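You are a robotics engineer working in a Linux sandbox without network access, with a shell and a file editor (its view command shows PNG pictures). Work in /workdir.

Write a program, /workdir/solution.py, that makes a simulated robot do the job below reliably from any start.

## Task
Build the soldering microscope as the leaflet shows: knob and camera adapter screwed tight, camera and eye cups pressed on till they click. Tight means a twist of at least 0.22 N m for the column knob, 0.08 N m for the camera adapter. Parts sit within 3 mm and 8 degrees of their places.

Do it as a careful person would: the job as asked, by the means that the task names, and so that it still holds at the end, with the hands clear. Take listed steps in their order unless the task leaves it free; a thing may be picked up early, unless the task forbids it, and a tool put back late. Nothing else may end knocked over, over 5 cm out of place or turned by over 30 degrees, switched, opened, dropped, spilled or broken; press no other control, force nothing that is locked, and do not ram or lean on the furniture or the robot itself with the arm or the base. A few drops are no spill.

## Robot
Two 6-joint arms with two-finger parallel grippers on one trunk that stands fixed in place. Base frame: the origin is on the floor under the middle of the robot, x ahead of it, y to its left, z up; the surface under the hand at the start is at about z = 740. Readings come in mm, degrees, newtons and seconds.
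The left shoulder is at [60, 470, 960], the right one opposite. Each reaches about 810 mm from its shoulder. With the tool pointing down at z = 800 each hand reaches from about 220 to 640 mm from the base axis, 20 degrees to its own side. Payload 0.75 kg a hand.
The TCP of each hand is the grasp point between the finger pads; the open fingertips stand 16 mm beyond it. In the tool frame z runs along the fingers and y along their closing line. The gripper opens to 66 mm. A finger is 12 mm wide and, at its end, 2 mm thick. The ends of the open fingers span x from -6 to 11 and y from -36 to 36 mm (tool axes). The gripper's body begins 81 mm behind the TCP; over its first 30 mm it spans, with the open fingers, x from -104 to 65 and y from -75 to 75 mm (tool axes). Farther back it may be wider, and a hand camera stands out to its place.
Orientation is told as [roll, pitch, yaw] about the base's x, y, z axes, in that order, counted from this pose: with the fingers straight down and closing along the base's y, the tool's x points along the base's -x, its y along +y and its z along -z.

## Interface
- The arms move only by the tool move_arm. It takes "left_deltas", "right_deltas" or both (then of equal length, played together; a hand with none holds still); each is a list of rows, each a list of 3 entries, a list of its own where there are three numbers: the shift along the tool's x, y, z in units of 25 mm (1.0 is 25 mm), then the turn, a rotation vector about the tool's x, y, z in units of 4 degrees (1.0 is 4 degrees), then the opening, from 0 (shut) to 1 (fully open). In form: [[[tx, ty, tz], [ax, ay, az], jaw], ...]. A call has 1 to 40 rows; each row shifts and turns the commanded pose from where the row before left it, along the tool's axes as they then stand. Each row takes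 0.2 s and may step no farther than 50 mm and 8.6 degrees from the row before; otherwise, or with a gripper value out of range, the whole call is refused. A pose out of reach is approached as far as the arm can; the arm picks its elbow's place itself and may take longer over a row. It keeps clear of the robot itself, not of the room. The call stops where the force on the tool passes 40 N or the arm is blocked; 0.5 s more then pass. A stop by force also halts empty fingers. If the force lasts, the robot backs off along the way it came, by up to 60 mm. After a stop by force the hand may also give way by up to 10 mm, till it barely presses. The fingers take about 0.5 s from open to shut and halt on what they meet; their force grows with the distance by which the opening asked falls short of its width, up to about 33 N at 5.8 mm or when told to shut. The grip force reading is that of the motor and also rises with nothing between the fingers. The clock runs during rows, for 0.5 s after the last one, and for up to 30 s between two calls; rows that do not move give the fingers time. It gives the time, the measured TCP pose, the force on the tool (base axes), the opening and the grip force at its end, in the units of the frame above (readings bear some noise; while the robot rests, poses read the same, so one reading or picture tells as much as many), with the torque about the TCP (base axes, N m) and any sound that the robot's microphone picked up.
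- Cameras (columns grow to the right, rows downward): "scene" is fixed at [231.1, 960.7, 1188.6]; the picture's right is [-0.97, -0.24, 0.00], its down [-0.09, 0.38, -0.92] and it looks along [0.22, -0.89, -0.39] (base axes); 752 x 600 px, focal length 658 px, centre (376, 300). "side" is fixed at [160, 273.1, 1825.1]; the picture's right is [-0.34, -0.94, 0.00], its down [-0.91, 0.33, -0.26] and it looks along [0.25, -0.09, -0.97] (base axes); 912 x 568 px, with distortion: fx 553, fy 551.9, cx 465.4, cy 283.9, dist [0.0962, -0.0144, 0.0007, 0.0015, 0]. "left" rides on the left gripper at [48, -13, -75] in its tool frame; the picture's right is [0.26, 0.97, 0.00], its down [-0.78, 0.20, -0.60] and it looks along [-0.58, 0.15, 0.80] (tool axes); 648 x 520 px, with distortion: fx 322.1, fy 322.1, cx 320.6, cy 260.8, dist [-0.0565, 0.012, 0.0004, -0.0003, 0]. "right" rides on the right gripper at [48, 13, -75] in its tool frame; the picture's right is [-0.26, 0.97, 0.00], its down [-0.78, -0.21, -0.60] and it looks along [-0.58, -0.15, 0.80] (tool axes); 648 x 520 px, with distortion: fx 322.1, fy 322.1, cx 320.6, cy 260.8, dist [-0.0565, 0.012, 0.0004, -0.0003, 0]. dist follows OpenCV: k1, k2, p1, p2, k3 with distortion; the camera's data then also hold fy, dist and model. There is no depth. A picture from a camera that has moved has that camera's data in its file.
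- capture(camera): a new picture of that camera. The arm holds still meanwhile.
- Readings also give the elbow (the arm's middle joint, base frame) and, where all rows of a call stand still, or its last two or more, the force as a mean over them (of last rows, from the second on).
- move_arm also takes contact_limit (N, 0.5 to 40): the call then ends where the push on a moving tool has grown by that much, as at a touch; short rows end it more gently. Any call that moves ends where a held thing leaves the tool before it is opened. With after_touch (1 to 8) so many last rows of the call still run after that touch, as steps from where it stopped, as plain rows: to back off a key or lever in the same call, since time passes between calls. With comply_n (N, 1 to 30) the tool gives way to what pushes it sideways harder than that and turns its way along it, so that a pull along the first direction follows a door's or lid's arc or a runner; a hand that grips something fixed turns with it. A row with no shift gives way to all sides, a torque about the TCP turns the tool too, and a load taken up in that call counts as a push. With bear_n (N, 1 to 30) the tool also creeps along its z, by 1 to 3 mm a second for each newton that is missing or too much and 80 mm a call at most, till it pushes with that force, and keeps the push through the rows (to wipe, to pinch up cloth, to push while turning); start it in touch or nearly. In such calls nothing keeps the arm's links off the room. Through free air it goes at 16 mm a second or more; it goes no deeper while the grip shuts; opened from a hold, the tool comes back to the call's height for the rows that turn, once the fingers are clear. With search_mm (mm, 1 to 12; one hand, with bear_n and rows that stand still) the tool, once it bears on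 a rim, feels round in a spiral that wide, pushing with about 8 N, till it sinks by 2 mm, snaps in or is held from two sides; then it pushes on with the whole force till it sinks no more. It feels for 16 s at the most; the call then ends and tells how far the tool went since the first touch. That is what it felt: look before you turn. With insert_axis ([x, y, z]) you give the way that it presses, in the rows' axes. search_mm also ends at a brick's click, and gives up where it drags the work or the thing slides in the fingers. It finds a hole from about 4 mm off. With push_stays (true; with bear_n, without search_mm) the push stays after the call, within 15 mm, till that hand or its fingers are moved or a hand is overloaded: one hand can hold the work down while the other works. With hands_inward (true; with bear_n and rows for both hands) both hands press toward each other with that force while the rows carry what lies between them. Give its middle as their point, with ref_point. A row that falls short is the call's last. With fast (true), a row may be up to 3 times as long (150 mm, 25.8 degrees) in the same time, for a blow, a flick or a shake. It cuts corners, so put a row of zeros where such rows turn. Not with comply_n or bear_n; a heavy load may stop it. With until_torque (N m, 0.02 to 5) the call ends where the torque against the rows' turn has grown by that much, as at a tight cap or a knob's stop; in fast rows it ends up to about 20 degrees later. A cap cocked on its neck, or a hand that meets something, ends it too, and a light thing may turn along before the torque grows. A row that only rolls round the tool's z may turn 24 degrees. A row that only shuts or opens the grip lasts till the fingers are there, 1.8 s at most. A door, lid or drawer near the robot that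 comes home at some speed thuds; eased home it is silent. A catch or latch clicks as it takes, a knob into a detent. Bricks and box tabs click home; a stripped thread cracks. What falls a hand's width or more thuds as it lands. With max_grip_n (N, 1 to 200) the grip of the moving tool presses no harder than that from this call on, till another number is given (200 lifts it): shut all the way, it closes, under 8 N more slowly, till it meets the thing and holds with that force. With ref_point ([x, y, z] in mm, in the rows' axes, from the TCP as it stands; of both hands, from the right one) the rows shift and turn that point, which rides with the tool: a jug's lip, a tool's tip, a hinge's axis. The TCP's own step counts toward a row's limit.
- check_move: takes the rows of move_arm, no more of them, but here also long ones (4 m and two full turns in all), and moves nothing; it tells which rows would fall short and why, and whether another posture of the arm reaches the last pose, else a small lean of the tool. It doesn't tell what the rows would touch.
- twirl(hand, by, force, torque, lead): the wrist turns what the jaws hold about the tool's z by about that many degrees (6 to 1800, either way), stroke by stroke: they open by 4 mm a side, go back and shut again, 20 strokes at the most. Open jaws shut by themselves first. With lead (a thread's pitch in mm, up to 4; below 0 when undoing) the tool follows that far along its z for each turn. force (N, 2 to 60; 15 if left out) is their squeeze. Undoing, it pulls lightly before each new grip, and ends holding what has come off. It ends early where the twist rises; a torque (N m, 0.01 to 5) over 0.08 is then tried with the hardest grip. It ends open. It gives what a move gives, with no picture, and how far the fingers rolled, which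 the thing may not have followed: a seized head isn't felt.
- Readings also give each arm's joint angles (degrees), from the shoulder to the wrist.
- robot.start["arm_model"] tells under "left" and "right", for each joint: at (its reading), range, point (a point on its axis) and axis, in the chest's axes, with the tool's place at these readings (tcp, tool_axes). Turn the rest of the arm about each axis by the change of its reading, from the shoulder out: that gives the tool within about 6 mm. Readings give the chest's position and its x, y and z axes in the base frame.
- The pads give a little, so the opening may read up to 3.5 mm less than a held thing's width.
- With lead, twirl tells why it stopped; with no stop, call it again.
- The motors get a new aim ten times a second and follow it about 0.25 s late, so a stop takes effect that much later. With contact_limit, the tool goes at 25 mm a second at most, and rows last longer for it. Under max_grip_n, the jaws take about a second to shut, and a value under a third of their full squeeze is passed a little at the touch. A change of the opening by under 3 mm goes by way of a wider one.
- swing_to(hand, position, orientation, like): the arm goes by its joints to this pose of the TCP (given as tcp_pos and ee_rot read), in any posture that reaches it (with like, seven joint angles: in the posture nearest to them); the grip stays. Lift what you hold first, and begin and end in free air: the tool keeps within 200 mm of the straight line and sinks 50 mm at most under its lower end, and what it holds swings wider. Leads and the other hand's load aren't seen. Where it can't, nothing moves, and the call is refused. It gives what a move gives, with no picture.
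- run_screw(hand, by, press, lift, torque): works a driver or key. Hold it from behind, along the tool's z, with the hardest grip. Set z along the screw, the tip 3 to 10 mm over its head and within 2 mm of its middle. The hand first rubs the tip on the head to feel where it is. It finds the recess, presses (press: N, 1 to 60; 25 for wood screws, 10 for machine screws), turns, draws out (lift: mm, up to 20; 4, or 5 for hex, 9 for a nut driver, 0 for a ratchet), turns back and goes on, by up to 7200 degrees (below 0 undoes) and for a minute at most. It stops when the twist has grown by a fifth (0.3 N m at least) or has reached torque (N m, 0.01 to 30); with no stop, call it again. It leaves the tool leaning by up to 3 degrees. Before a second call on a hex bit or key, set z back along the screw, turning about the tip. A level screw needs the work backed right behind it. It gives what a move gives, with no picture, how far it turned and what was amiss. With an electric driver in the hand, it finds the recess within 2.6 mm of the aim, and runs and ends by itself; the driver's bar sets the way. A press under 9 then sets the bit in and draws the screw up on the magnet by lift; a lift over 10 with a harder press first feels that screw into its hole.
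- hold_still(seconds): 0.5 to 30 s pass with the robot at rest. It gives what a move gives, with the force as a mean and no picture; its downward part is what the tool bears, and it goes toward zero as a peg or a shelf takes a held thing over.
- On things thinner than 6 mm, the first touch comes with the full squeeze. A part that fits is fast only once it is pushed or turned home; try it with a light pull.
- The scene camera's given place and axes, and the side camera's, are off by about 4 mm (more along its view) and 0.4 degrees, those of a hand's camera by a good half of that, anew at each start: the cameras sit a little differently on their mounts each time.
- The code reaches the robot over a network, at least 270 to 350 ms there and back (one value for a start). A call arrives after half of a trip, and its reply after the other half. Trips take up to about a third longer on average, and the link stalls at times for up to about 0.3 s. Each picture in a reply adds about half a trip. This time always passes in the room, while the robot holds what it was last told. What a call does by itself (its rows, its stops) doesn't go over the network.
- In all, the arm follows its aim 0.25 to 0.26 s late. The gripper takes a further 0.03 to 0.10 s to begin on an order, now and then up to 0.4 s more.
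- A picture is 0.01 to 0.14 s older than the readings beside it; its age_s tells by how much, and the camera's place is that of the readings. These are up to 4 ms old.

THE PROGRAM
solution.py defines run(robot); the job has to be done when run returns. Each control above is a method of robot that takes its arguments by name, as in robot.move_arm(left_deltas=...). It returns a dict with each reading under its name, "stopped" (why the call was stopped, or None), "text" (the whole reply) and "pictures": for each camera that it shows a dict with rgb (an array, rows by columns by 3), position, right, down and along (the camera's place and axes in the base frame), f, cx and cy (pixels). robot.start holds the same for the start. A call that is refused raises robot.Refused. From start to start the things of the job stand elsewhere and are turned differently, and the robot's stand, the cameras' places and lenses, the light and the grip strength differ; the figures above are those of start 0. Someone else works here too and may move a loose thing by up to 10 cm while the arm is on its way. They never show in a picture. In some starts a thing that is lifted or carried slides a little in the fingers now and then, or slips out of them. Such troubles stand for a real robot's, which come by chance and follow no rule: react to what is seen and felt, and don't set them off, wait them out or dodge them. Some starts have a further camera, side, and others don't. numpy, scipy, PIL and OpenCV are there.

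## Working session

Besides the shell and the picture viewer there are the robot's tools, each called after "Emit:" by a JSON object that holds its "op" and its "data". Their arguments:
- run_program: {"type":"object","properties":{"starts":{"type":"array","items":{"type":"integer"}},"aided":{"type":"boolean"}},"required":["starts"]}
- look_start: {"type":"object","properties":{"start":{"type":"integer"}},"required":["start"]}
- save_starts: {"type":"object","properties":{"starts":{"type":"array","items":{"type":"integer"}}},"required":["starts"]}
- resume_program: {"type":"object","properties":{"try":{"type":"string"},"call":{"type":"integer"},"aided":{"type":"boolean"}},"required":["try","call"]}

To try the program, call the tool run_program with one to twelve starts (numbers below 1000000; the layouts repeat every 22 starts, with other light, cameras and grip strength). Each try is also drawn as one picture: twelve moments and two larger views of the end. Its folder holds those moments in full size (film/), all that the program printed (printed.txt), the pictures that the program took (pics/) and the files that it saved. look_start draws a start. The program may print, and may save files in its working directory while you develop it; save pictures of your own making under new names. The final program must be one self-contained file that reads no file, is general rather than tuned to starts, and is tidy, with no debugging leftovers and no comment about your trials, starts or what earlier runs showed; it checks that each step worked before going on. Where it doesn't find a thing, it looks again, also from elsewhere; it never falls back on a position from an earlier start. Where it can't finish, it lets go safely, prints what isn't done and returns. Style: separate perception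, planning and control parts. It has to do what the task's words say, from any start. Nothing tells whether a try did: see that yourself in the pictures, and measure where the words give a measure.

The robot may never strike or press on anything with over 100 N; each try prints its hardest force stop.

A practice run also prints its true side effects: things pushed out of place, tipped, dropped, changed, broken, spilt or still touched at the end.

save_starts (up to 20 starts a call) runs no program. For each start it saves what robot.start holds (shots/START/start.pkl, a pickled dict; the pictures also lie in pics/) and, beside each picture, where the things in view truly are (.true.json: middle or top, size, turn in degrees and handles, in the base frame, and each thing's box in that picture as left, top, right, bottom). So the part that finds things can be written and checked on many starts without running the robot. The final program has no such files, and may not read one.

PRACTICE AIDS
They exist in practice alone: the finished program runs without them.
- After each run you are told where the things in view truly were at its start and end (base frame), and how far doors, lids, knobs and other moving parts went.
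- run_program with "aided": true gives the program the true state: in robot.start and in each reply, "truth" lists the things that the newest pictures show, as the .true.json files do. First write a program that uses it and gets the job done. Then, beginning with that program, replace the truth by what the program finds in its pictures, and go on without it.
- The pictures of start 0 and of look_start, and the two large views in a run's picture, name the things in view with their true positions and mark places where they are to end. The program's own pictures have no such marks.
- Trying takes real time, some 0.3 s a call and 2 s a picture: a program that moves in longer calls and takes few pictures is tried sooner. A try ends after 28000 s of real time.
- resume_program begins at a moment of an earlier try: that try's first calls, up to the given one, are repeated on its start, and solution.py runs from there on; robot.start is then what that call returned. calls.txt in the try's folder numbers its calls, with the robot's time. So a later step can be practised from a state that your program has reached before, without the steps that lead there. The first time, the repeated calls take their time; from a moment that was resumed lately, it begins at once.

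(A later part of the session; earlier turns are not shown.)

```bash
cd /workdir; cat src/d_detect.py
```

```text
# ======================================================================================
# Perception: finding the mat and the parts
# ======================================================================================


def is_green(colours):
    r, g, b = np.moveaxis(colours, -1, 0)
    return (g > 1.35 * r) & (g > 1.03 * b) & (g < 1.7 * b) & (g > 45)


def table_grid(spacing, z):
    """Points over the part of the table that the arms can reach: (x, y, 3)."""
    x, y = np.meshgrid(np.arange(190, 900, spacing), np.arange(-880, 760, spacing), indexing="ij")
    return np.stack([x, y, np.full(x.shape, z)], -1).astype(float)


def find_mat(views):
    """Pose of the mat, and so of the stand on it, from the green in some views; None if there is too little."""
    spacing = 5.0
    grid = table_grid(spacing, TABLE_Z + MAT_TOP)
    votes = np.zeros(grid.shape[:2], np.float32)
    for view in views:
        uv = view.project(grid)
        colours = sample(view.image, uv)
        votes += view.inside(uv) * np.where(is_green(colours), 1.0, -1.0 * (colours.sum(-1) > 300))
    axis = np.arange(-450, 451, spacing)
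    around = np.stack(np.meshgrid(axis, axis, indexing="ij"), -1)
    best = (40000 / spacing ** 2, None)
    for yaw in np.arange(-40, 40.1, 2):
        x, y = np.moveaxis(around @ rot_z(yaw)[:2, :2], -1, 0)
        shape = (x > MAT_X[0]) & (x < MAT_X[1]) & (np.abs(y) < MAT_Y) & ~((x > -87) & (x < 131) & (np.abs(y) < 84))
        score = cv2.filter2D(votes, -1, shape.astype(np.float32), borderType=cv2.BORDER_CONSTANT)
        if score.max() > best[0]:
            best = (score.max(), pose(grid.reshape(-1, 3)[score.argmax()] - MAT_TOP * UP, rot_z(yaw)))
    return best[1]


GROUND, DARK, PALE, BLUISH, YELLOWISH, REDDISH, PURPLISH, ODD = PAINTS = range(8)
PAINT_OF = {GREEN: GROUND, WOOD: GROUND, BROWN: GROUND, BLACK: DARK, GLASS: DARK, NAVY: DARK, WHITE: PALE,
            BLUE: BLUISH, YELLOW: YELLOWISH, BRASS: YELLOWISH, RED: REDDISH}
# Mean and deviation of the logarithms of brightness, of red over green and of red over blue.
SHADES = ((GROUND, (4.76, -0.59, -0.44), (0.24, 0.06, 0.05)), (GROUND, (5.10, 0.03, 0.11), (0.22, 0.03, 0.022)),
          (DARK, (3.98, -0.03, -0.09), (0.25, 0.06, 0.06)), (DARK, (3.40, -0.28, -0.20), (0.40, 0.22, 0.18)),
          (PALE, (5.48, 0.00, 0.00), (0.15, 0.03, 0.025)), (PALE, (4.90, -0.08, -0.04), (0.28, 0.08, 0.06)),
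          (BLUISH, (4.40, -0.65, -1.20), (0.45, 0.16, 0.20)), (YELLOWISH, (4.30, 0.00, 0.85), (0.50, 0.25, 0.25)),
          (YELLOWISH, (4.60, 0.27, 1.50), (0.45, 0.14, 0.35)), (REDDISH, (4.40, 0.85, 0.95), (0.40, 0.22, 0.22)),
          (PURPLISH, (4.20, 0.35, -0.40), (0.45, 0.15, 0.15)), (ODD, (4.40, -0.20, -0.10), (1.20, 1.50, 1.50)))


def paint_shares(colours):
    """The probability of each paint (first axis) for each colour."""
    r, g, b = (np.log(channel + 8, dtype=np.float32) for channel in np.moveaxis(colours, -1, 0))
    features, shares = ((r + g + b) / 3, r - g, r - b), np.zeros((len(PAINTS),) + r.shape, np.float32)
    for paint, means, deviations in SHADES:
        distance = sum(((feature - mean) / deviation) ** 2 for feature, mean, deviation in zip(features, means, deviations))
        shares[paint] += np.exp(-0.5 * np.minimum(distance, 60)) / math.prod(deviations)
    return shares / shares.sum(0)


def paints_hit(solid, piece, normal):
    """The paint that rays met on a solid; that of mirrors is odd."""
    on_top = np.einsum("ni,ni->n", normal, solid.frames[piece, :3, 2]) > 0.9
    tops, sides = (np.array([PAINT_OF.get(tuple(colour), ODD) for colour in colours]) for colours in (solid.tops, solid.sides))
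    return np.where(on_top, tops[piece], sides[piece])


class Evidence:
    """What each place of a view says for or against a yet unknown thing of each paint being there.

    Votes lie on a pinhole grid of half the picture's resolution; what is known to be there, on one of a quarter.
    """

    def __init__(self, view, world, without=()):
        self.view, self.focal, self.half = view, view.focal[0] / 2, (view.size * 0.135).astype(int) * 2
        x, y = np.meshgrid(*(np.arange(-half, half) + 0.5 for half in self.half))
        rays = np.stack([x, y, np.full(x.shape, self.focal)], -1) @ view.pose[:3, :3].T
        uv = view.project(view.eye + rays)
        colours = sample(cv2.GaussianBlur(view.image, (3, 3), 0.7), uv)
        self.rays = unit(rays[::2, ::2] + rays[1::2, 1::2]).astype(np.float32)
        blocked = np.isfinite(view.blocked_depth(self.rays.reshape(-1, 3))).reshape(self.rays.shape[:2])
        blocked = cv2.dilate((blocked | ~view.inside(uv[::2, ::2], 1)).astype(np.uint8), np.ones((3, 3)))
        self.depth = np.where(blocked, 0, np.inf).astype(np.float32)
        x, y, _ = np.moveaxis(apply(inverse(world.mat.pose), view.eye + self.rays * (
            (TABLE_Z - view.eye[2]) / np.minimum(self.rays[..., 2:], -1e-3))), -1, 0)
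        on_bench = (x > BENCH_X[0]) & (x < BENCH_X[1]) & (np.abs(y) < BENCH_Y) & (self.depth > 0)
        self.known = np.repeat(~on_bench[None], len(PAINTS), 0)
        self.known[GROUND], self.known[ODD], self.shares = True, False, None
        for thing in world.things():
            if thing is not world.mat and thing not in without:
                self.explain(thing.solid, thing is world.leaflet)
        for solid in world.clutter:
            self.explain(solid)
        bare = on_bench & np.isinf(self.depth)
        expected = np.where((ground_height(x, y) > 0)[bare, None], GREEN, WOOD)
        gain = np.median(colours[::2, ::2][bare] / expected, 0) if bare.sum() > 300 else view.gain
        self.shares = (paint_shares(colours / gain) * 100).astype(np.uint8)
        self.votes = np.zeros((len(PAINTS), 2 * self.half[1] + 1, 2 * self.half[0]), np.int8)
        self.count_votes(0, len(self.depth))

    def count_votes(self, first, last):
        known = self.known[:, first:last].repeat(2, 1).repeat(2, 2)
        shares = self.shares[:, 2 * first:2 * last].astype(np.float32)
        against = shares * (known * np.float32(0.9) + np.float32(0.35))
        votes = shares * ~known - (against.sum(0) - against)
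        votes[ODD] = np.maximum(votes[PALE], 0.45 * votes[DARK])
        self.votes[:, 2 * first:2 * last] = votes

    def explain(self, solid, patterned=False):
        """Takes in that a solid is there: it hides what lies behind it, and its paints say nothing new."""
        centre = solid.frames[:, :3, 3].mean(0)
        radius = (np.linalg.norm(solid.frames[:, :3, 3] - centre, axis=1) + solid.reach).max()
        towards = (centre - self.view.eye).astype(np.float32)
        near = self.rays @ towards > math.sqrt(max(towards @ towards - radius ** 2, 0))
        if not near.any():
            return
        depth, piece, normal = solid.cast(self.view.eye, self.rays[near].astype(float))
        self.depth[near] = np.minimum(self.depth[near], depth * (self.rays[near] @ self.view.pose[:3, 2]))
        paints, shown = paints_hit(solid, piece, normal), np.zeros(near.shape, np.uint8)
        for paint in PAINTS[DARK:ODD]:
            shown[near] = (patterned | (paints == ODD) | (paints == paint)) & (piece >= 0)
            self.known[paint] |= cv2.dilate(shown, np.ones((3, 3))) > 0
        if self.shares is not None:
            rows = np.nonzero(near.any(1))[0]
            self.count_votes(max(rows[0] - 1, 0), min(rows[-1] + 2, len(near)))

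    def cells(self, x, y, z):
        """Cells of the votes for points in the camera's frame; hidden points get a cell without votes, -1."""
        scale = np.float32(self.focal) / np.maximum(z, 1)
        column, row = (np.clip(p * scale + np.float32(half), 0, 2 * half - 1).astype(np.int32) for p, half in zip((x, y), self.half))
        shown = (z < self.depth.take((row >> 1) * int(self.half[0]) + (column >> 1))) & (z > 20)
        return (row * int(2 * self.half[0]) + column + 1) * shown - 1

    def cells_at(self, points):
        T = inverse(self.view.pose).astype(np.float32)
        return self.cells(*(T[:3, :3] @ points.reshape(-1, 3).T.astype(np.float32) + T[:3, 3:])).reshape(points.shape[:-1])

    def weight(self, points):
        """How much the view counts at some places: it goes with the pixels that a thing there covers."""
        return np.minimum((self.focal * 2 / np.linalg.norm(points - self.view.eye, axis=-1)) ** 2, 2.0)


class Looks:
    """How a kind at rest looks from above: for each direction, visible points, their paints and the area they fill.

    Mirrors that face the ground look like it, and are left out.
    """

    def __init__(self, kind, rest, count=90):
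        self.kind, self.rest = kind, rest
        self.turns_matter = not (kind.is_round and abs(rest[2, 2]) > 0.99)
        self.directions = np.array([rot_z(137.5 * k) @ [math.sqrt(1 - z * z), 0, z] for k, z in enumerate(np.linspace(0.99, 0.2, 40))])
        centred = pose(-rest @ kind.middle, rest)
        solid, skin = kind.solid.placed(centred), apply(centred, kind.skin)
        cloud, points, paints, areas = np.c_[np.arange(600) / 600, np.arange(600) * 0.618034 % 1], [], [], []
        for direction in self.directions:
            axes, eye = swing(UP, direction)[:, :2], direction * 8 * kind.radius
            low, size = (skin @ axes).min(0), np.ptp(skin @ axes, axis=0)
            rays = unit((low + cloud * size) @ axes.T - eye)
            depth, piece, normal = solid.cast(eye, rays)
            paint, reflected = paints_hit(solid, piece, normal), 2 * (normal @ direction) * normal[:, 2] - direction[2]
            hits = np.nonzero((piece >= 0) & ((paint != ODD) | (reflected > -0.1)))[0]
            chosen = hits[np.linspace(0, len(hits) - 1, count).astype(int)]
            points.append((eye + rays[chosen] * depth[chosen, None]).T)
            paints.append(paint[chosen])
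            areas.append(size.prod() * len(hits) / len(cloud))
        self.points, self.paints, self.areas = np.array(points, np.float32), np.array(paints), np.array(areas)
        self.feet = skin[np.argsort(skin[:, 2])[:len(skin) // 2:math.ceil(len(skin) / 500)]]

    def facing(self, directions):
        return (directions @ self.directions.T).argmax(-1)


@functools.cache
def looks_of(kind):
    return [Looks(kind, rest) for rest in kind.rests]


class Guess:
    """A kind in one of its rests at a place on the bench; a state is x, y, yaw and the tilt off the mat's edge."""

    def __init__(self, looks, state, score=0.0, lift=0.0):
        self.looks, self.kind, self.state, self.score, self.lift = looks, looks.kind, np.array(state, float), score, lift
        self.refined, self.age, self.share = False, -1, 0.0
        self.fitted, self.support = None, 1.0

    @property
    def worth(self):
        return self.score * min(max(self.support - 0.3, 0.0) / 0.6, 1.0)

    def placements(self, states):
        """Middles and axes, in the mat's frame, of the thing set down in some states."""
        x, y = self.state[:2]
        beyond = (MAT_X[0] - x, x - MAT_X[1], -MAT_Y - y, y - MAT_Y)
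        edge = ((0, -1, 0), (0, 1, 0), (1, 0, 0), (-1, 0, 0))[int(np.argmax(beyond))]
        upright = turns_about(UP, states[:, 2])
        feet = self.looks.feet @ upright.transpose(0, 2, 1)
        astride = np.ptp(ground_height(feet[..., 0] * 1.1 + states[:, :1], feet[..., 1] * 1.1 + states[:, 1:2]), axis=1) > 0
        axes = turns_about(edge, np.clip(states[:, 3], 0, 32) * astride * (max(beyond) > -0.4 * self.kind.radius)) @ upright
        feet = self.looks.feet @ axes.transpose(0, 2, 1)
        floor = ground_height(feet[..., 0] * 0.97 + states[:, :1], feet[..., 1] * 0.97 + states[:, 1:2])
        return np.c_[states[:, :2], (floor - feet[..., 2]).max(1) + self.lift], axes

    def pose_in(self, mat):
        middles, axes = self.placements(self.state[None])
        return mat @ pose(middles[0], axes[0] @ self.looks.rest) @ pose(-self.kind.middle)

    def rate(self, states, evidence, mat):
        """The area that the thing explains in each state, summed over the views, and the most that it could."""
        looks, (middles, axes) = self.looks, self.placements(states)
        middles, axes = apply(mat, middles), mat[:3, :3] @ axes
        total, most = np.zeros(len(states)), np.zeros(len(states))
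        for sight in evidence:
            T, facing = inverse(sight.view.pose), looks.facing(np.einsum("ni,nij->nj", sight.view.eye - middles, axes))
            points = (T[:3, :3] @ axes).astype(np.float32) @ looks.points[facing] + apply(T, middles)[..., None].astype(np.float32)
            cells = sight.cells(*points.transpose(1, 0, 2))
            weight = looks.areas[facing] * sight.weight(middles.mean(0))
            total += weight * sight.votes.take(cells + looks.paints[facing] * sight.votes[0].size).sum(1) / cells.shape[1] / 100
            most += weight * (cells >= 0).mean(1)
        return total, most

    def refine(self, evidence, mat, wander, first, rounds=7):
        """Searches round the state, at first among `first` states spread by `wander`."""
        random = np.random.default_rng(1)
        wander = np.array(wander, float) * [1, 1, self.looks.turns_matter, 1]
        states = np.r_[self.state[None], self.state + random.uniform(-1, 1, (first, 4)) * wander]
        states[1::3, 2] += 180 * (wander[2] > 0 and self.kind is not LEAFLET)
        steps = np.minimum(wander * 0.6, [25, 25, 12, 7])
        for round_ in range(rounds):
            scores, most = self.rate(states, evidence, mat)
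            order = np.argsort(-scores)
            best = states[order[:max(2, 10 - 2 * round_)]]
            states = np.r_[best, best[np.arange(48) % len(best)] + random.normal(size=(48, 4)) * steps * 0.72 ** round_]
        self.state, self.score, self.share, self.refined = best[0], scores[order[0]], scores[order[0]] / (most[order[0]] + 1), True


class Finder:
    """Finds things on the bench in a set of views: the guess that explains most is taken first."""

    CELL, LEVELS, LEAST_SHARE, LEAST_SUPPORT = 5.0, 17, 0.15, 0.5

    def __init__(self, views, world, without=()):
        self.world, self.mat = world, world.mat.pose
        self.evidence = [Evidence(view, world, without) for view in views]
        self.xs, self.ys = np.arange(BENCH_X[0] - 70, 420, self.CELL), np.arange(-BENCH_Y - 70, BENCH_Y + 70, self.CELL)

    def near(self, place, radius):
        """The views that show something round a place of the bench from close enough."""
        ring = apply(self.mat, np.array([(*place, ground_height(*place) + 15)]) + radius * corners((-1, 0, 1), (-1, 0, 1), (0,)))
        shown = [(sight.weight(ring[4]), sight) for sight in self.evidence if (sight.cells_at(ring) >= 0).any()]
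        shown.sort(key=lambda entry: -entry[0])
        return [sight for weight, sight in shown[:12] if weight > 0.15 * shown[0][0]]

    def best_views(self, thing, count):
        points = apply(thing.pose, thing.kind.skin[::7])
        sights = sorted(self.evidence, key=lambda sight: -(sight.cells_at(points) >= 0).mean() ** 2 * sight.weight(thing.middle))
        return [sight.view for sight in sights[:count]]

    def volume(self, levels, columns=None):
        """Summed votes, in tenths, for each paint in the cells over the bench: (x, y, level, paint)."""
        x, y = np.meshgrid(self.xs, self.ys, indexing="ij")
        columns = np.ones(x.shape, bool) if columns is None else columns
        floor = np.stack([x, y, ground_height(x, y)], -1)[columns]
        points = apply(self.mat, floor[:, None] + np.outer(np.arange(levels) + 0.5, UP * self.CELL)).astype(np.float32)
        summed = np.zeros(points.shape[:2] + (len(PAINTS),), np.float32)
        for sight in self.evidence:
            weight = sight.weight(points[:, 0]).astype(np.float32) / 100
            shown = np.nonzero((sight.cells_at(points[:, [0, -1]]) >= 0).any(1) & (weight > 0.002))[0]
            votes = sight.votes.reshape(len(PAINTS), -1).T.copy()
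            summed[shown] += votes.take(sight.cells_at(points[shown]), 0) * weight[shown, None, None]
        votes = np.full(x.shape + summed.shape[1:], -15, np.int8)
        votes[columns] = np.clip(summed * 10, -15, 127)
        return votes

    def accept(self, solid, patterned=False):
        for sight in self.evidence:
            sight.explain(solid, patterned)

    def find_leaflet(self):
        guess, fits = Guess(Looks(LEAFLET, np.eye(3), 300), (380, 0, 0, 0)), []
        for wander in ((130, 420, 45, 0), (40, 40, 30, 0)):
            guess.refine(self.evidence, self.mat, wander, 120, 5)
        if guess.share > self.LEAST_SHARE:
            for change in ((0, 0, 0, 0), (-15, 0, 8, 0), (-15, 0, -8, 0)):
                leaflet = Thing(LEAFLET, Guess(guess.looks, guess.state + change).pose_in(self.mat), spread((12, 12, 0), (0, 0, 4)))
                fit = Fit(self.best_views(leaflet, 8), [leaflet], self.world).run(rough=False)
                fits.append((fit.support(leaflet), len(fits), leaflet.pose))
            self.world.leaflet.pose = max(fits)[2]
            self.accept(self.world.leaflet.solid, True)

    def find_cloths(self):
        """Wide yellow or purple patches become clutter."""
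        votes = self.volume(3)[:, :, 2]
        for paint in (YELLOWISH, PURPLISH):
            patches = cv2.morphologyEx((votes[..., paint] > 0).astype(np.uint8), cv2.MORPH_CLOSE, np.ones((3, 3)))
            count, labels, stats, _ = cv2.connectedComponentsWithStats(cv2.morphologyEx(patches, cv2.MORPH_OPEN, np.ones((3, 3))))
            for label in range(1, count):
                if stats[label, cv2.CC_STAT_AREA] * self.CELL ** 2 > 5000:
                    rows, columns = np.nonzero(labels == label)
                    strips = [(self.xs[rows[rows // 3 == k]], self.ys[columns[rows // 3 == k]]) for k in np.unique(rows // 3)]
                    boxes = [box((x.min() - 3, x.max() + 3), (y.min() - 3, y.max() + 3), (0, 20), YELLOW) for x, y in strips]
                    self.world.clutter.append(Solid.of(sum(boxes, [])).placed(self.mat))
                    self.accept(self.world.clutter[-1])

    def first_guesses(self, kinds):
        """Places where each kind, in each of its rests, roughly agrees with the votes over the bench."""
        x, y = np.meshgrid(self.xs, self.ys, indexing="ij")
        filled = (self.volume(3)[..., DARK:PURPLISH].max((2, 3)) > 0).astype(np.uint8)
        votes = self.volume(self.LEVELS, cv2.dilate(filled, np.ones((7, 7))) > 0)
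        seeds = (cv2.dilate(filled, np.ones((7, 7))) > 0) & (x > BENCH_X[0]) & (x < 350) & (np.abs(y) < BENCH_Y)
        strides = np.array(votes.strides) // votes.itemsize
        origins, guesses = np.argwhere(seeds) @ strides[:2], []
        for looks in itertools.chain(*map(looks_of, kinds)):
            facing = looks.facing(np.array([(0, 0, 1), (0.6, 0, 0.8), (-0.3, 0.52, 0.8), (-0.3, -0.52, 0.8)]))
            points, paints = np.hstack(looks.points[facing, :, ::6]).T, looks.paints[facing, ::6].ravel()
            for lift in (0.0, WASHER_PROPS)[:1 + (looks.kind is WASHER)]:
                scores, yaws, by_yaw = np.full(x.shape, -1e9, np.float32), np.zeros(x.shape), []
                for yaw in range(0, 360 if looks.turns_matter else 1, 15):
                    cells = np.rint((points @ rot_z(yaw).T + (lift - looks.feet[0, 2]) * UP) / self.CELL - UP / 2).astype(int)
                    cells[:, 2] = np.clip(cells[:, 2], 0, self.LEVELS - 1)
                    found = votes.take((cells @ strides[:3] + paints)[:, None] + origins, mode="clip")
                    by_yaw.append(found.sum(0, dtype=np.int16) / (10 * len(found)))
                scores[seeds], yaws[seeds] = np.max(by_yaw, 0), 15 * np.argmax(by_yaw, 0)
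                peaks = (scores > 0.0) & (scores >= cv2.dilate(scores, np.ones((7, 7))))
                guesses += [Guess(looks, (x[i, j], y[i, j], yaws[i, j], 0), (1.5 * scores[i, j] + 0.5) * looks.areas[facing].mean(), lift)
                            for i, j in np.argwhere(peaks)]
        return guesses

    def rate(self, guess, age):
        sights, guess.age = self.near(guess.state[:2], 0.6 * guess.kind.radius), age
        if guess.refined:
            guess.refine(sights, self.mat, (0, 0, 0, 0), 0, 1)
        else:
            guess.refine(sights, self.mat, (7, 7, 15, 25), 70)

    def fit(self, guess):
        """Fits a guess to the edges in the views that show it best."""
        thing = Thing(guess.kind, guess.pose_in(self.mat), spread((2, 2, 0.7), (3, 3, 5)))
        if is_level(thing, self.mat):
            thing.cov = spread((2, 2, 0.4), (0.5, 0.5, 5))
        guess.support = Fit(self.best_views(thing, 4), [thing], self.world).run(rough=False).support(thing)
        guess.fitted = thing.pose

    def find(self, things):
        """Gives a pose to as many of the things as can be found; returns for each of those its guess."""
        missing, found = list(things), {}
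        guesses = self.first_guesses(dict.fromkeys(thing.kind for thing in things))
        while guesses and missing:
            best = max(guesses, key=lambda guess: guess.worth)
            if best.age < len(found):
                self.rate(best, len(found))
            elif best.fitted is None:
                self.fit(best)
            else:
                thing = next(thing for thing in missing if thing.kind is best.kind)
                thing.pose, found[thing] = best.fitted, best
                missing.remove(thing)
                self.accept(thing.solid)
                kinds, covered = {thing.kind for thing in missing}, apply(inverse(self.mat) @ thing.pose, thing.kind.skin)
                guesses = [g for g in guesses if g.kind in kinds and norm(g.state[:2] - best.state[:2]) > 12
                           and np.abs(covered[:, :2] - g.state[:2]).sum(1).min() > 7]
            if best in guesses and (best.share < self.LEAST_SHARE or best.support < self.LEAST_SUPPORT):
                guesses.remove(best)
        return found
```

Emit:
{"op": "run_program", "data": {"starts": [13,0,7,2], "aided": true}}

```text
start 13: the program ran to its end; ended at 132 s after 58 calls; force stops 0; side effects: none; picture: runs/022_start13/film.png
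truly, at the start (base frame, mm): blue stage plate middle [328.0, 231.0, 753.0], turned -63.0 degrees; stage clip middle [386.0, 118.0, 757.0], turned -75.0 degrees; stage clip middle [274.0, 4.0, 748.0], turned 161.0 degrees; yellow spot lamp middle [411.0, 32.0, 782.0], turned 166.0 degrees; yellow spot lamp middle [320.0, -199.0, 782.0], turned -65.0 degrees; ring light middle [510.0, 105.0, 761.0], turned -90.0 degrees; red guard lens middle [717.0, -356.0, 750.0], turned 169.0 degrees; brass spacer sleeve middle [280.0, -471.0, 757.0], turned 122.0 degrees; focus arm middle [457.0, 278.0, 771.0], turned -162.0 degrees; black column washer middle [322.0, -372.0, 758.0], turned -90.0 degrees; zoom body middle [401.0, -296.0, 788.0], turned -134.0 degrees; prism head middle [571.0, -502.0, 781.0], turned -2.0 degrees; eyepiece middle [643.0, -285.0, 764.0], turned 95.0 degrees; eyepiece middle [293.0, -568.0, 764.0], turned 4.0 degrees; column knob middle [576.0, -301.0, 761.0], turned -109.0 degrees; camera adapter middle [493.0, -366.0, 768.0], turned 2.0 degrees
truly, at the end (base frame, mm): blue stage plate middle [328.0, 231.0, 753.0], turned -63.0 degrees; stage clip middle [386.0, 118.0, 757.0], turned -75.0 degrees; stage clip middle [274.0, 4.0, 748.0], turned 161.0 degrees; yellow spot lamp middle [411.0, 32.0, 782.0], turned 166.0 degrees; yellow spot lamp middle [320.0, -199.0, 782.0], turned -65.0 degrees; ring light middle [510.0, 105.0, 761.0], turned -90.0 degrees; red guard lens middle [717.0, -356.0, 750.0], turned 169.0 degrees; brass spacer sleeve middle [280.0, -471.0, 757.0], turned 122.0 degrees; focus arm middle [457.0, 278.0, 771.0], turned -162.0 degrees; black column washer middle [322.0, -372.0, 758.0], turned -90.0 degrees; zoom body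 middle [401.0, -296.0, 788.0], turned -134.0 degrees; prism head middle [571.0, -502.0, 781.0], turned -2.0 degrees; eyepiece middle [643.0, -285.0, 764.0], turned 95.0 degrees; eyepiece middle [293.0, -568.0, 764.0], turned 4.0 degrees; column knob middle [576.0, -301.0, 761.0], turned -109.0 degrees; camera adapter middle [493.0, -366.0, 768.0], turned 2.0 degrees
Trying again: there is no ring light in reach.
Trying again: there is no ring light in reach.
Trying again: there is no ring light in reach.

start 0: the program ran to its end; ended at 669 s after 248 calls; force stops 0; side effects: none; picture: runs/022_start0/film.png
truly, at the start (base frame, mm): blue stage plate middle [357.0, 371.0, 753.0], turned 28.0 degrees; stage clip middle [332.0, 176.0, 751.0], turned 105.0 degrees; stage clip middle [326.0, 295.0, 757.0], turned -107.0 degrees; yellow spot lamp middle [375.0, 21.0, 782.0], turned -38.0 degrees; yellow spot lamp middle [478.0, -109.0, 782.0], turned 167.0 degrees; ring light middle [560.0, 255.0, 761.0], turned -90.0 degrees; red guard lens middle [508.0, -192.0, 758.0], turned -90.0 degrees; brass spacer sleeve middle [522.0, -314.0, 760.0], turned 173.0 degrees; focus arm middle [528.0, 455.0, 770.0], turned 8.0 degrees; black column washer middle [372.0, -222.0, 758.0], turned -90.0 degrees; zoom body middle [693.0, -143.0, 779.0], turned -169.0 degrees; prism head middle [642.0, -252.0, 781.0], turned -5.0 degrees; eyepiece middle [360.0, 113.0, 773.0], turned 1.0 degrees; eyepiece middle [317.0, -50.0, 764.0], turned -147.0 degrees; column knob middle [411.0, -140.0, 761.0], turned -156.0 degrees; camera adapter middle [574.0, -96.0, 768.0], turned -129.0 degrees
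truly, at the end (base frame, mm): blue stage plate middle [357.0, 371.0, 753.0], turned 28.0 degrees; stage clip middle [332.0, 176.0, 751.0], turned 105.0 degrees; stage clip middle [326.0, 295.0, 757.0], turned -107.0 degrees; yellow spot lamp middle [376.0, 21.0, 782.0], turned -38.0 degrees; yellow spot lamp middle [478.0, -109.0, 782.0], turned 167.0 degrees; ring light middle [541.0, 42.0, 870.0], turned -92.0 degrees; red guard lens middle [504.0, 43.0, 873.0], turned -143.0 degrees; brass spacer sleeve middle [601.0, 40.0, 894.0], turned 124.0 degrees; focus arm middle [544.0, 39.0, 926.0], turned -89.0 degrees; black column washer middle [523.0, -155.0, 751.0], turned -145.0 degrees; zoom body middle [693.0, -143.0, 779.0], turned -169.0 degrees; prism head middle [642.0, -252.0, 781.0], turned -5.0 degrees; eyepiece middle [360.0, 113.0, 773.0], turned 1.0 degrees; eyepiece middle [317.0, -50.0, 764.0], turned -147.0 degrees; column knob middle [411.0, -140.0, 761.0], turned -156.0 degrees; camera adapter middle [574.0, -96.0, 768.0], turned -129.0 degrees
Trying again: the column washer does not go in.
Trying again: the column washer is not where it was.
Trying again: there is no column washer in reach.

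start 7: the program ran to its end; ended at 812 s after 290 calls; force stops 1, the hardest at 40 N; side effects: ms arm is still touched; ms washer is still touched; picture: runs/022_start7/film.png
truly, at the start (base frame, mm): blue stage plate middle [321.0, 376.0, 753.0], turned 12.0 degrees; stage clip middle [340.0, 297.0, 757.0], turned 29.0 degrees; stage clip middle [463.0, -96.0, 757.0], turned 60.0 degrees; yellow spot lamp middle [527.0, 169.0, 782.0], turned -10.0 degrees; yellow spot lamp middle [354.0, 158.0, 782.0], turned -21.0 degrees; ring light middle [510.0, 255.0, 761.0], turned -90.0 degrees; red guard lens middle [294.0, -20.0, 758.0], turned 125.0 degrees; brass spacer sleeve middle [596.0, -272.0, 760.0], turned -123.0 degrees; focus arm middle [459.0, 459.0, 769.0], turned 16.0 degrees; black column washer middle [322.0, -222.0, 758.0], turned -90.0 degrees; zoom body middle [565.0, -110.0, 788.0], turned -90.0 degrees; prism head middle [353.0, -424.0, 772.0], turned -127.0 degrees; eyepiece middle [278.0, 127.0, 764.0], turned 170.0 degrees; eyepiece middle [383.0, -246.0, 773.0], turned 139.0 degrees; column knob middle [472.0, -268.0, 761.0], turned -97.0 degrees; camera adapter middle [589.0, -206.0, 768.0], turned -142.0 degrees
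truly, at the end (base frame, mm): blue stage plate middle [321.0, 376.0, 753.0], turned 12.0 degrees; stage clip middle [340.0, 297.0, 757.0], turned 29.0 degrees; stage clip middle [464.0, -96.0, 757.0], turned 60.0 degrees; yellow spot lamp middle [527.0, 169.0, 782.0], turned -10.0 degrees; yellow spot lamp middle [354.0, 158.0, 782.0], turned -21.0 degrees; ring light middle [491.0, 37.0, 870.0], turned -88.0 degrees; red guard lens middle [453.0, 36.0, 873.0], turned -162.0 degrees; brass spacer sleeve middle [551.0, 40.0, 894.0], turned -174.0 degrees; focus arm middle [494.0, 36.0, 926.0], turned -86.0 degrees; black column washer middle [550.0, 40.0, 955.0], turned 20.0 degrees; zoom body middle [565.0, -110.0, 788.0], turned -90.0 degrees; prism head middle [353.0, -424.0, 772.0], turned -127.0 degrees; eyepiece middle [278.0, 127.0, 764.0], turned 170.0 degrees; eyepiece middle [383.0, -246.0, 773.0], turned 139.0 degrees; column knob middle [472.0, -268.0, 761.0], turned -97.0 degrees; camera adapter middle [589.0, -206.0, 768.0], turned -142.0 degrees
Trying again: the column washer does not go in.
Trying again: the fingers do not get round the column washer.
Trying again: the column washer does not go in.

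start 2: the program ran to its end; ended at 1263 s after 434 calls; force stops 1, the hardest at 42 N; side effects: ms arm is still touched; ms washer is still touched; ms washer does not stay where it was left; picture: runs/022_start2/film.png
truly, at the start (base frame, mm): blue stage plate middle [370.0, 323.0, 753.0], turned -119.0 degrees; stage clip middle [346.0, 186.0, 757.0], turned -50.0 degrees; stage clip middle [373.0, -89.0, 757.0], turned 4.0 degrees; yellow spot lamp middle [675.0, 124.0, 773.0], turned -134.0 degrees; yellow spot lamp middle [692.0, -379.0, 773.0], turned -73.0 degrees; ring light middle [560.0, 155.0, 761.0], turned -90.0 degrees; red guard lens middle [334.0, -471.0, 755.0], turned 69.0 degrees; brass spacer sleeve middle [351.0, -167.0, 760.0], turned 67.0 degrees; focus arm middle [558.0, 321.0, 771.0], turned -60.0 degrees; black column washer middle [372.0, -322.0, 758.0], turned -90.0 degrees; zoom body middle [615.0, -210.0, 788.0], turned -90.0 degrees; prism head middle [595.0, -332.0, 781.0], turned -110.0 degrees; eyepiece middle [312.0, -385.0, 764.0], turned -170.0 degrees; eyepiece middle [503.0, -338.0, 773.0], turned -176.0 degrees; column knob middle [380.0, -262.0, 761.0], turned -47.0 degrees; camera adapter middle [312.0, -299.0, 759.0], turned 10.0 degrees
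truly, at the end (base frame, mm): blue stage plate middle [370.0, 323.0, 753.0], turned -119.0 degrees; stage clip middle [347.0, 186.0, 757.0], turned -50.0 degrees; stage clip middle [374.0, -89.0, 757.0], turned 4.0 degrees; yellow spot lamp middle [675.0, 124.0, 773.0], turned -134.0 degrees; yellow spot lamp middle [692.0, -379.0, 773.0], turned -73.0 degrees; ring light middle [542.0, -57.0, 870.0], turned -92.0 degrees; red guard lens middle [504.0, -56.0, 873.0], turned -101.0 degrees; brass spacer sleeve middle [602.0, -60.0, 894.0], turned 109.0 degrees; focus arm middle [545.0, -52.0, 926.0], turned -98.0 degrees; black column washer middle [601.0, -60.0, 954.0], turned 100.0 degrees; zoom body middle [615.0, -210.0, 788.0], turned -90.0 degrees; prism head middle [595.0, -332.0, 781.0], turned -110.0 degrees; eyepiece middle [312.0, -385.0, 764.0], turned -170.0 degrees; eyepiece middle [503.0, -338.0, 773.0], turned -176.0 degrees; column knob middle [380.0, -262.0, 761.0], turned -47.0 degrees; camera adapter middle [312.0, -299.0, 759.0], turned 10.0 degrees
Trying again: the ring light does not sit right.
Trying again: the focus arm is not where it was.
Trying again: the column washer does not go in.
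Trying again: the column washer does not go in.
Trying again: the column washer does not go in.
```

```bash
cd /workdir/runs; cat 022_start0/notes.txt | cut -c1-170; cat 022_start0/times.txt | tail -3
```

```text
58 == ring light left True 50.0
61 inspect T(  2 -1 -0)[225/260 bg 400/437] focus arm [152 154] stage plate [0 0] stage clip [0 0]
64 inspect T(  2 -1 -0)[212/260 bg 67/67 | 229/260 bg 247/283]
65 in (0.3 0.4 0.6)
66 shut 39.6 38.2
68 held T(  1 -0  0)[212/260 bg 186/208] (0.0 0.2 -1.1 0.2 0.2 0.3)
70 above T(  1 -1 -1)[205/260 bg 63/89] (-0.7 1.6 24.5) h 117.3 (0.7 -0.2 0.2) F (7.3 -3.8 -1.0)  
74 hover T(  1 -0 -0)[226/260 bg 55/70 | 125/162 bg 207/285] (-0.9 -2.9 17.9) h 110.7 (-5.4 -2.0 -2.4) F (2.3 -1.2 1.2)  
77 SLIP 0.49 0.79 (1.1 0.4 0.5 0.6 -1.8 0.4)
77 hover T(  1  0 -0)[203/260 bg 25/37 | 131/165 bg 226/281] (1.9 0.3 7.1) h 99.9 (-1.9 -1.2 -0.4) F (1.2 0.4 1.6)  
78 try (0.0 -0.0) (0.0 -1.9 -6.4) h 86.4 (-0.1 0.0 -0.0) F (2.7 -1.3 2.2)  
80 in T(  1 -0 -0)[199/260 bg 48/63 | 124/153 bg 211/274] (-0.4 -0.4 -6.0) h 86.8 (3.7 1.6 -0.9) F (2.7 -1.3 2.2)  
81 slid (0.7 -1.0 -87.0) h 5.8 (0.0 -0.2 -0.1) F (-2.4 1.5 2.8)  
82 pressed (0.7 -0.5 -93.4) h -0.6 (-0.0 -0.2 -0.2) F (-3.3 2.2 8.1)  
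84 look T(  1  0 -0)[202/260 bg 158/185 | 62/85 bg 172/242] (0.3 0.1 -93.2) h -0.4 (-0.0 0.1 0.2) F (-3.3 2.2 8.1)  
89 left T(  1 -0 -1)[196/247 bg 127/188 | 98/120 bg 185/251] (0.4 -0.2 -93.2) h -0.4 (0.4 -1.3 0.1) F (9.7 -5.8 -2.0)  
89 == guard lens right True 41.3
92 inspect T(  0  0  1)[220/224 bg 363/420] spot lamp [101 128] column knob [0 0] camera adapter [65 86]
95 inspect T(  1  0  1)[240/247 bg 352/379 | 219/223 bg 196/205]
96 in (0.4 -0.4 -0.8)
97 shut 55.6 54.4
99 held T(  0 -0  0)[237/247 bg 353/387] (-0.1 -0.1 -0.3 0.1 0.2 -0.1)
101 above T(  1 -0 -0)[215/231 bg 295/336] (2.0 -2.3 30.1) h 40.1 (-0.7 0.1 0.3) F (-4.5 -7.9 -0.8)  
105 hover T(  1  1  1)[222/236 bg 297/339 | 107/123 bg 391/492] (-1.1 -0.7 13.9) h 23.9 (-0.3 -0.0 0.2) F (0.1 1.1 2.2)  
108 hover T(  1  1  1)[223/235 bg 306/342 | 104/112 bg 370/471] (0.4 0.3 4.9) h 14.9 (-0.0 0.0 -0.1) F (1.1 1.1 2.3)  
109 try (0.0 -0.0) (0.4 -0.2 -5.8) h 4.2 (0.3 -0.1 -0.2) F (0.5 1.3 1.2)  
111 in T(  1  0  0)[206/216 bg 299/360 | 90/91 bg 344/452] (0.4 -0.2 -5.8) h 4.2 (0.3 -0.2 -0.1) F (0.5 1.3 1.2)  
112 slid (-0.7 0.1 -8.0) h 2.0 (0.0 -0.0 0.2) F (-4.7 -8.1 0.3)  
113 pressed (0.5 0.7 -9.8) h 0.2 (-0.1 -0.1 -0.0) F (-7.5 -7.0 6.7)  
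115 look T(  1  0  0)[204/216 bg 311/357 | 81/93 bg 330/423] (0.5 -0.1 -9.2) h 0.8 (-0.1 0.3 0.5) F (-7.5 -7.0 6.7)  
120 left T(  1 -0  1)[209/215 bg 406/474 | 167/190 bg 337/426] (0.4 -0.1 -9.4) h 0.6 (-0.3 -0.1 0.9) F (6.2 9.8 -1.6)  
120 == spacer sleeve right True 60.0
123 inspect T(  0  0 -0)[136/139 bg 384/442] camera [41 49] prism head [155 195] column washer [0 0]
126 inspect T(  0  0 -0)[144/162 bg 196/226 | 134/139 bg 189/199]
127 in (-1.2 -0.2 -0.9)
128 shut 35.6 33.7
130 held T( -0  1 -0)[76/83 bg 136/152] (-0.1 0.3 -2.0 0.2 -0.7 -0.3)
132 above T(  2  1  1)[73/84 bg 112/117] (2.0 0.6 26.1) h 94.9 (-1.4 -0.3 0.0) F (-12.1 -9.5 -2.4)  
136 hover T(  1 -0  1)[71/82 bg 118/129 | 55/61 bg 126/163] (-1.8 -0.5 9.3) h 78.1 (-1.1 1.3 -0.0) F (3.4 3.0 2.2)  
139 hover T(  1  0  2)[72/81 bg 88/113 | 54/61 bg 117/146] (-0.9 0.1 5.7) h 74.5 (0.2 -0.4 0.0) F (2.1 2.0 2.5)  
140 try (0.0 -0.0) (0.3 -0.1 -3.4) h 65.4 (0.0 0.0 0.4) F (1.9 1.4 1.3)  
142 in T(  1 -0  2)[72/82 bg 53/75 | 59/63 bg 105/130] (0.1 -0.3 -3.4) h 65.4 (-0.1 0.3 0.4) F (1.9 1.4 1.3)  
143 slid (0.3 -0.1 -67.4) h 1.4 (0.1 -0.3 0.2) F (0.4 -1.6 2.8)  
144 pressed (0.1 -0.3 -68.3) h 0.5 (0.1 0.4 -0.5) F (-4.0 -3.5 6.7)  
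146 look T(  1 -0  1)[76/83 bg 253/363 | 35/39 bg 80/109] (0.4 -0.1 -68.4) h 0.4 (0.5 -0.6 -0.5) F (-4.0 -3.5 6.7)  
151 left T(  2  0  1)[111/123 bg 323/397 | 74/81 bg 97/123] (1.1 0.1 -68.0) h 0.8 (0.9 -2.4 -0.9) F (9.3 5.8 -3.7)  
151 == focus arm left True 57.0
154 inspect T(  2 -1 -1)[245/260 bg 148/166] stage plate [51 54] stage clip [0 0] stage clip [0 0]
157 inspect T(  2 -1 -1)[214/260 bg 0/0 | 242/260 bg 98/113]
158 in (0.8 -1.3 0.5)
159 in (-0.9 0.2 -1.4)
160 in (0.8 0.4 1.7)
161 shut 37.4 37.8
163 held T(  2 -1 -1)[193/260 bg 0/0] (0.2 -0.3 -0.6 -0.1 -0.4 0.1)
165 above T(  1 -1  0)[210/260 bg 172/209] (-2.5 2.7 24.9) h 71.7 (2.1 -0.3 0.7) F (-4.0 6.0 -4.7)  
169 hover T(  2 -1 -0)[187/260 bg 182/216 | 107/115 bg 456/573] (-0.5 -2.4 10.7) h 57.5 (-0.1 0.3 -0.3) F (3.6 -4.6 -3.1)  
172 hover T(  1 -1  1)[208/260 bg 192/218 | 122/144 bg 430/530] (0.6 -1.1 6.4) h 53.2 (-0.1 -0.7 -0.2) F (2.9 -2.3 -1.1)  
173 try (0.0 -0.0) (-0.0 -0.6 -2.4) h 44.4 (-0.1 -0.0 -0.1) F (2.9 -1.9 -1.8)  
175 in T(  1 -0  0)[203/260 bg 189/210 | 214/260 bg 400/492] (-0.1 -0.6 -2.8) h 44.0 (-0.1 0.4 -0.1) F (2.9 -1.9 -1.8)  
176 slid (0.7 -1.4 -42.4) h 4.4 (-0.4 -0.3 -0.0) F (-1.6 2.4 -1.8)  
177 pressed (0.7 -1.4 -47.1) h -0.3 (-0.1 -0.3 -0.2) F (-1.6 -1.0 5.5)  
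179 look T(  1 -1 -0)[210/260 bg 182/272 | 205/260 bg 193/274] (0.6 -1.4 -46.3) h 0.5 (-0.2 -1.0 -0.2) F (-1.6 -1.0 5.5)  
184 left T(  1 -0 -0)[211/260 bg 237/281 | 203/260 bg 219/296] (0.4 -1.0 -46.3) h 0.5 (0.1 -0.9 0.4) F (6.0 -7.5 -1.9)  
184 == column washer right True 60.0
187 inspect T(  1  0 -0)[110/138 bg 257/263] eye cup [76 77] column knob [28 28] eye cup [61 62]
190 inspect T(  0  0  0)[134/155 bg 83/83 | 110/138 bg 92/96]
191 in (0.2 -0.1 -0.2)
192 shut 37.4 35.5
194 held T( -0  1  1)[89/100 bg 101/101] (-1.9 0.1 -1.2 0.9 0.0 -1.6)
197 above T(  0 -2  0)[56/57 bg 279/314] (-0.9 -3.0 23.4) h 26.2 (-2.0 2.9 -0.0) F (-8.8 -6.9 -0.7)  
201 hover T(  1  0  0)[55/56 bg 274/346 | 29/32 bg 251/405] (1.0 3.0 10.2) h 13.0 (-0.1 0.4 0.0) F (3.5 2.7 1.5)  
204 hover T(  0 -1 -0)[56/56 bg 249/321 | 34/40 bg 260/392] (-0.5 0.4 5.7) h 8.5 (-0.2 0.0 0.2) F (-1.9 -0.9 2.7)  
205 try (0.0 -0.0) (-0.3 1.2 -0.2) h 2.6 (0.5 -0.1 -0.2) F (-2.4 -1.2 4.9)  
206 try (0.0 0.0) (0.5 1.5 -0.3) h 2.5 (0.4 -0.3 0.1) F (3.6 2.9 5.0)  
208 look T(  2 -0 -0)[62/64 bg 219/281 | 36/40 bg 251/367] (0.7 1.7 -0.1) h 2.7 (0.7 -0.6 0.0) F (3.6 2.9 5.0)  
209 try (-0.1 0.0) (-0.1 0.8 -0.2) h 2.6 (0.6 -0.5 -0.2) F (3.8 3.0 3.9)  
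210 try (0.2 0.2) (-0.7 0.5 -0.1) h 2.7 (0.6 -0.4 0.1) F (-0.8 -0.5 3.5)  
211 try (-0.2 -0.3) (0.2 -1.3 -0.3) h 2.5 (0.6 -0.4 -0.1) F (-1.4 -2.4 3.0)  
213 look T(  1 -0 -0)[66/66 bg 221/280 | 31/38 bg 241/376] (0.2 -1.4 -0.2) h 2.6 (0.7 -0.5 -0.1) F (-1.4 -2.4 3.0)  
214 try (-0.2 0.0) (0.5 -1.0 -0.2) h 2.6 (0.3 -0.5 0.0) F (2.2 1.9 3.8)  
215 try (-0.8 -0.1) (-0.9 0.5 -0.3) h 2.5 (0.1 -0.3 -0.1) F (0.1 0.8 4.8)  
216 try (-0.5 -0.3) (0.6 0.8 -0.3) h 2.5 (0.6 -0.6 -0.2) F (7.1 4.1 4.7)  
218 look T(  0 -0 -0)[64/66 bg 217/281 | 32/39 bg 254/379] (0.3 0.6 -0.4) h 2.4 (0.5 -0.5 -0.2) F (7.1 4.1 4.7)  
219 try (-0.3 -0.2) (-1.4 -0.8 -0.5) h 2.3 (0.0 -0.5 -0.0) F (-3.4 -1.8 4.3)  
220 try (0.2 0.6) (0.2 -0.1 -0.2) h 2.6 (0.3 -0.4 -0.3) F (2.0 1.5 3.8)  
221 try (-0.1 0.8) (-0.2 0.7 -0.2) h 2.6 (0.2 -0.4 0.0) F (2.0 1.0 3.0)  
223 look T(  2 -1 -0)[61/63 bg 216/281 | 33/38 bg 253/380] (-0.0 1.1 -0.2) h 2.6 (0.2 -0.4 0.0) F (2.0 1.0 3.0)  
224 try (-0.4 0.2) (-1.0 0.4 -0.1) h 2.7 (0.1 -0.2 0.1) F (-2.6 -1.4 3.0)  
225 try (0.7 0.1) (1.1 -0.3 -0.4) h 2.4 (0.1 -0.4 -0.2) F (3.2 1.8 3.4)  
226 try (-0.6 -0.7) (0.6 -0.5 -0.5) h 2.3 (0.3 -0.5 0.0) F (4.9 3.3 4.3)  
228 look T(  1 -1 -1)[65/66 bg 216/281 | 30/37 bg 267/382] (0.4 -0.6 -0.5) h 2.3 (0.5 -0.6 0.0) F (4.9 3.3 4.3)  
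228 SETBACK the column washer does not go in
236 down (2.5 0.7 1.3 0.5 -0.5 -0.8) (4.3 1.4 7.5)
240 inspect T(  3-22 18)[51/151 bg 165/175] spot lamp [57 61] camera adapter [0 0] column knob [86 91]
240 SETBACK the column washer is not where it was
248 searched []
248 SETBACK there is no column washer in reach
248 GAVE UP the column washer could not be fitted
8done 184 wall 780 calls 606 cpu 125
9held 194 wall 815 calls 637 cpu 130
9hover 204 wall 854 calls 668 cpu 137
```

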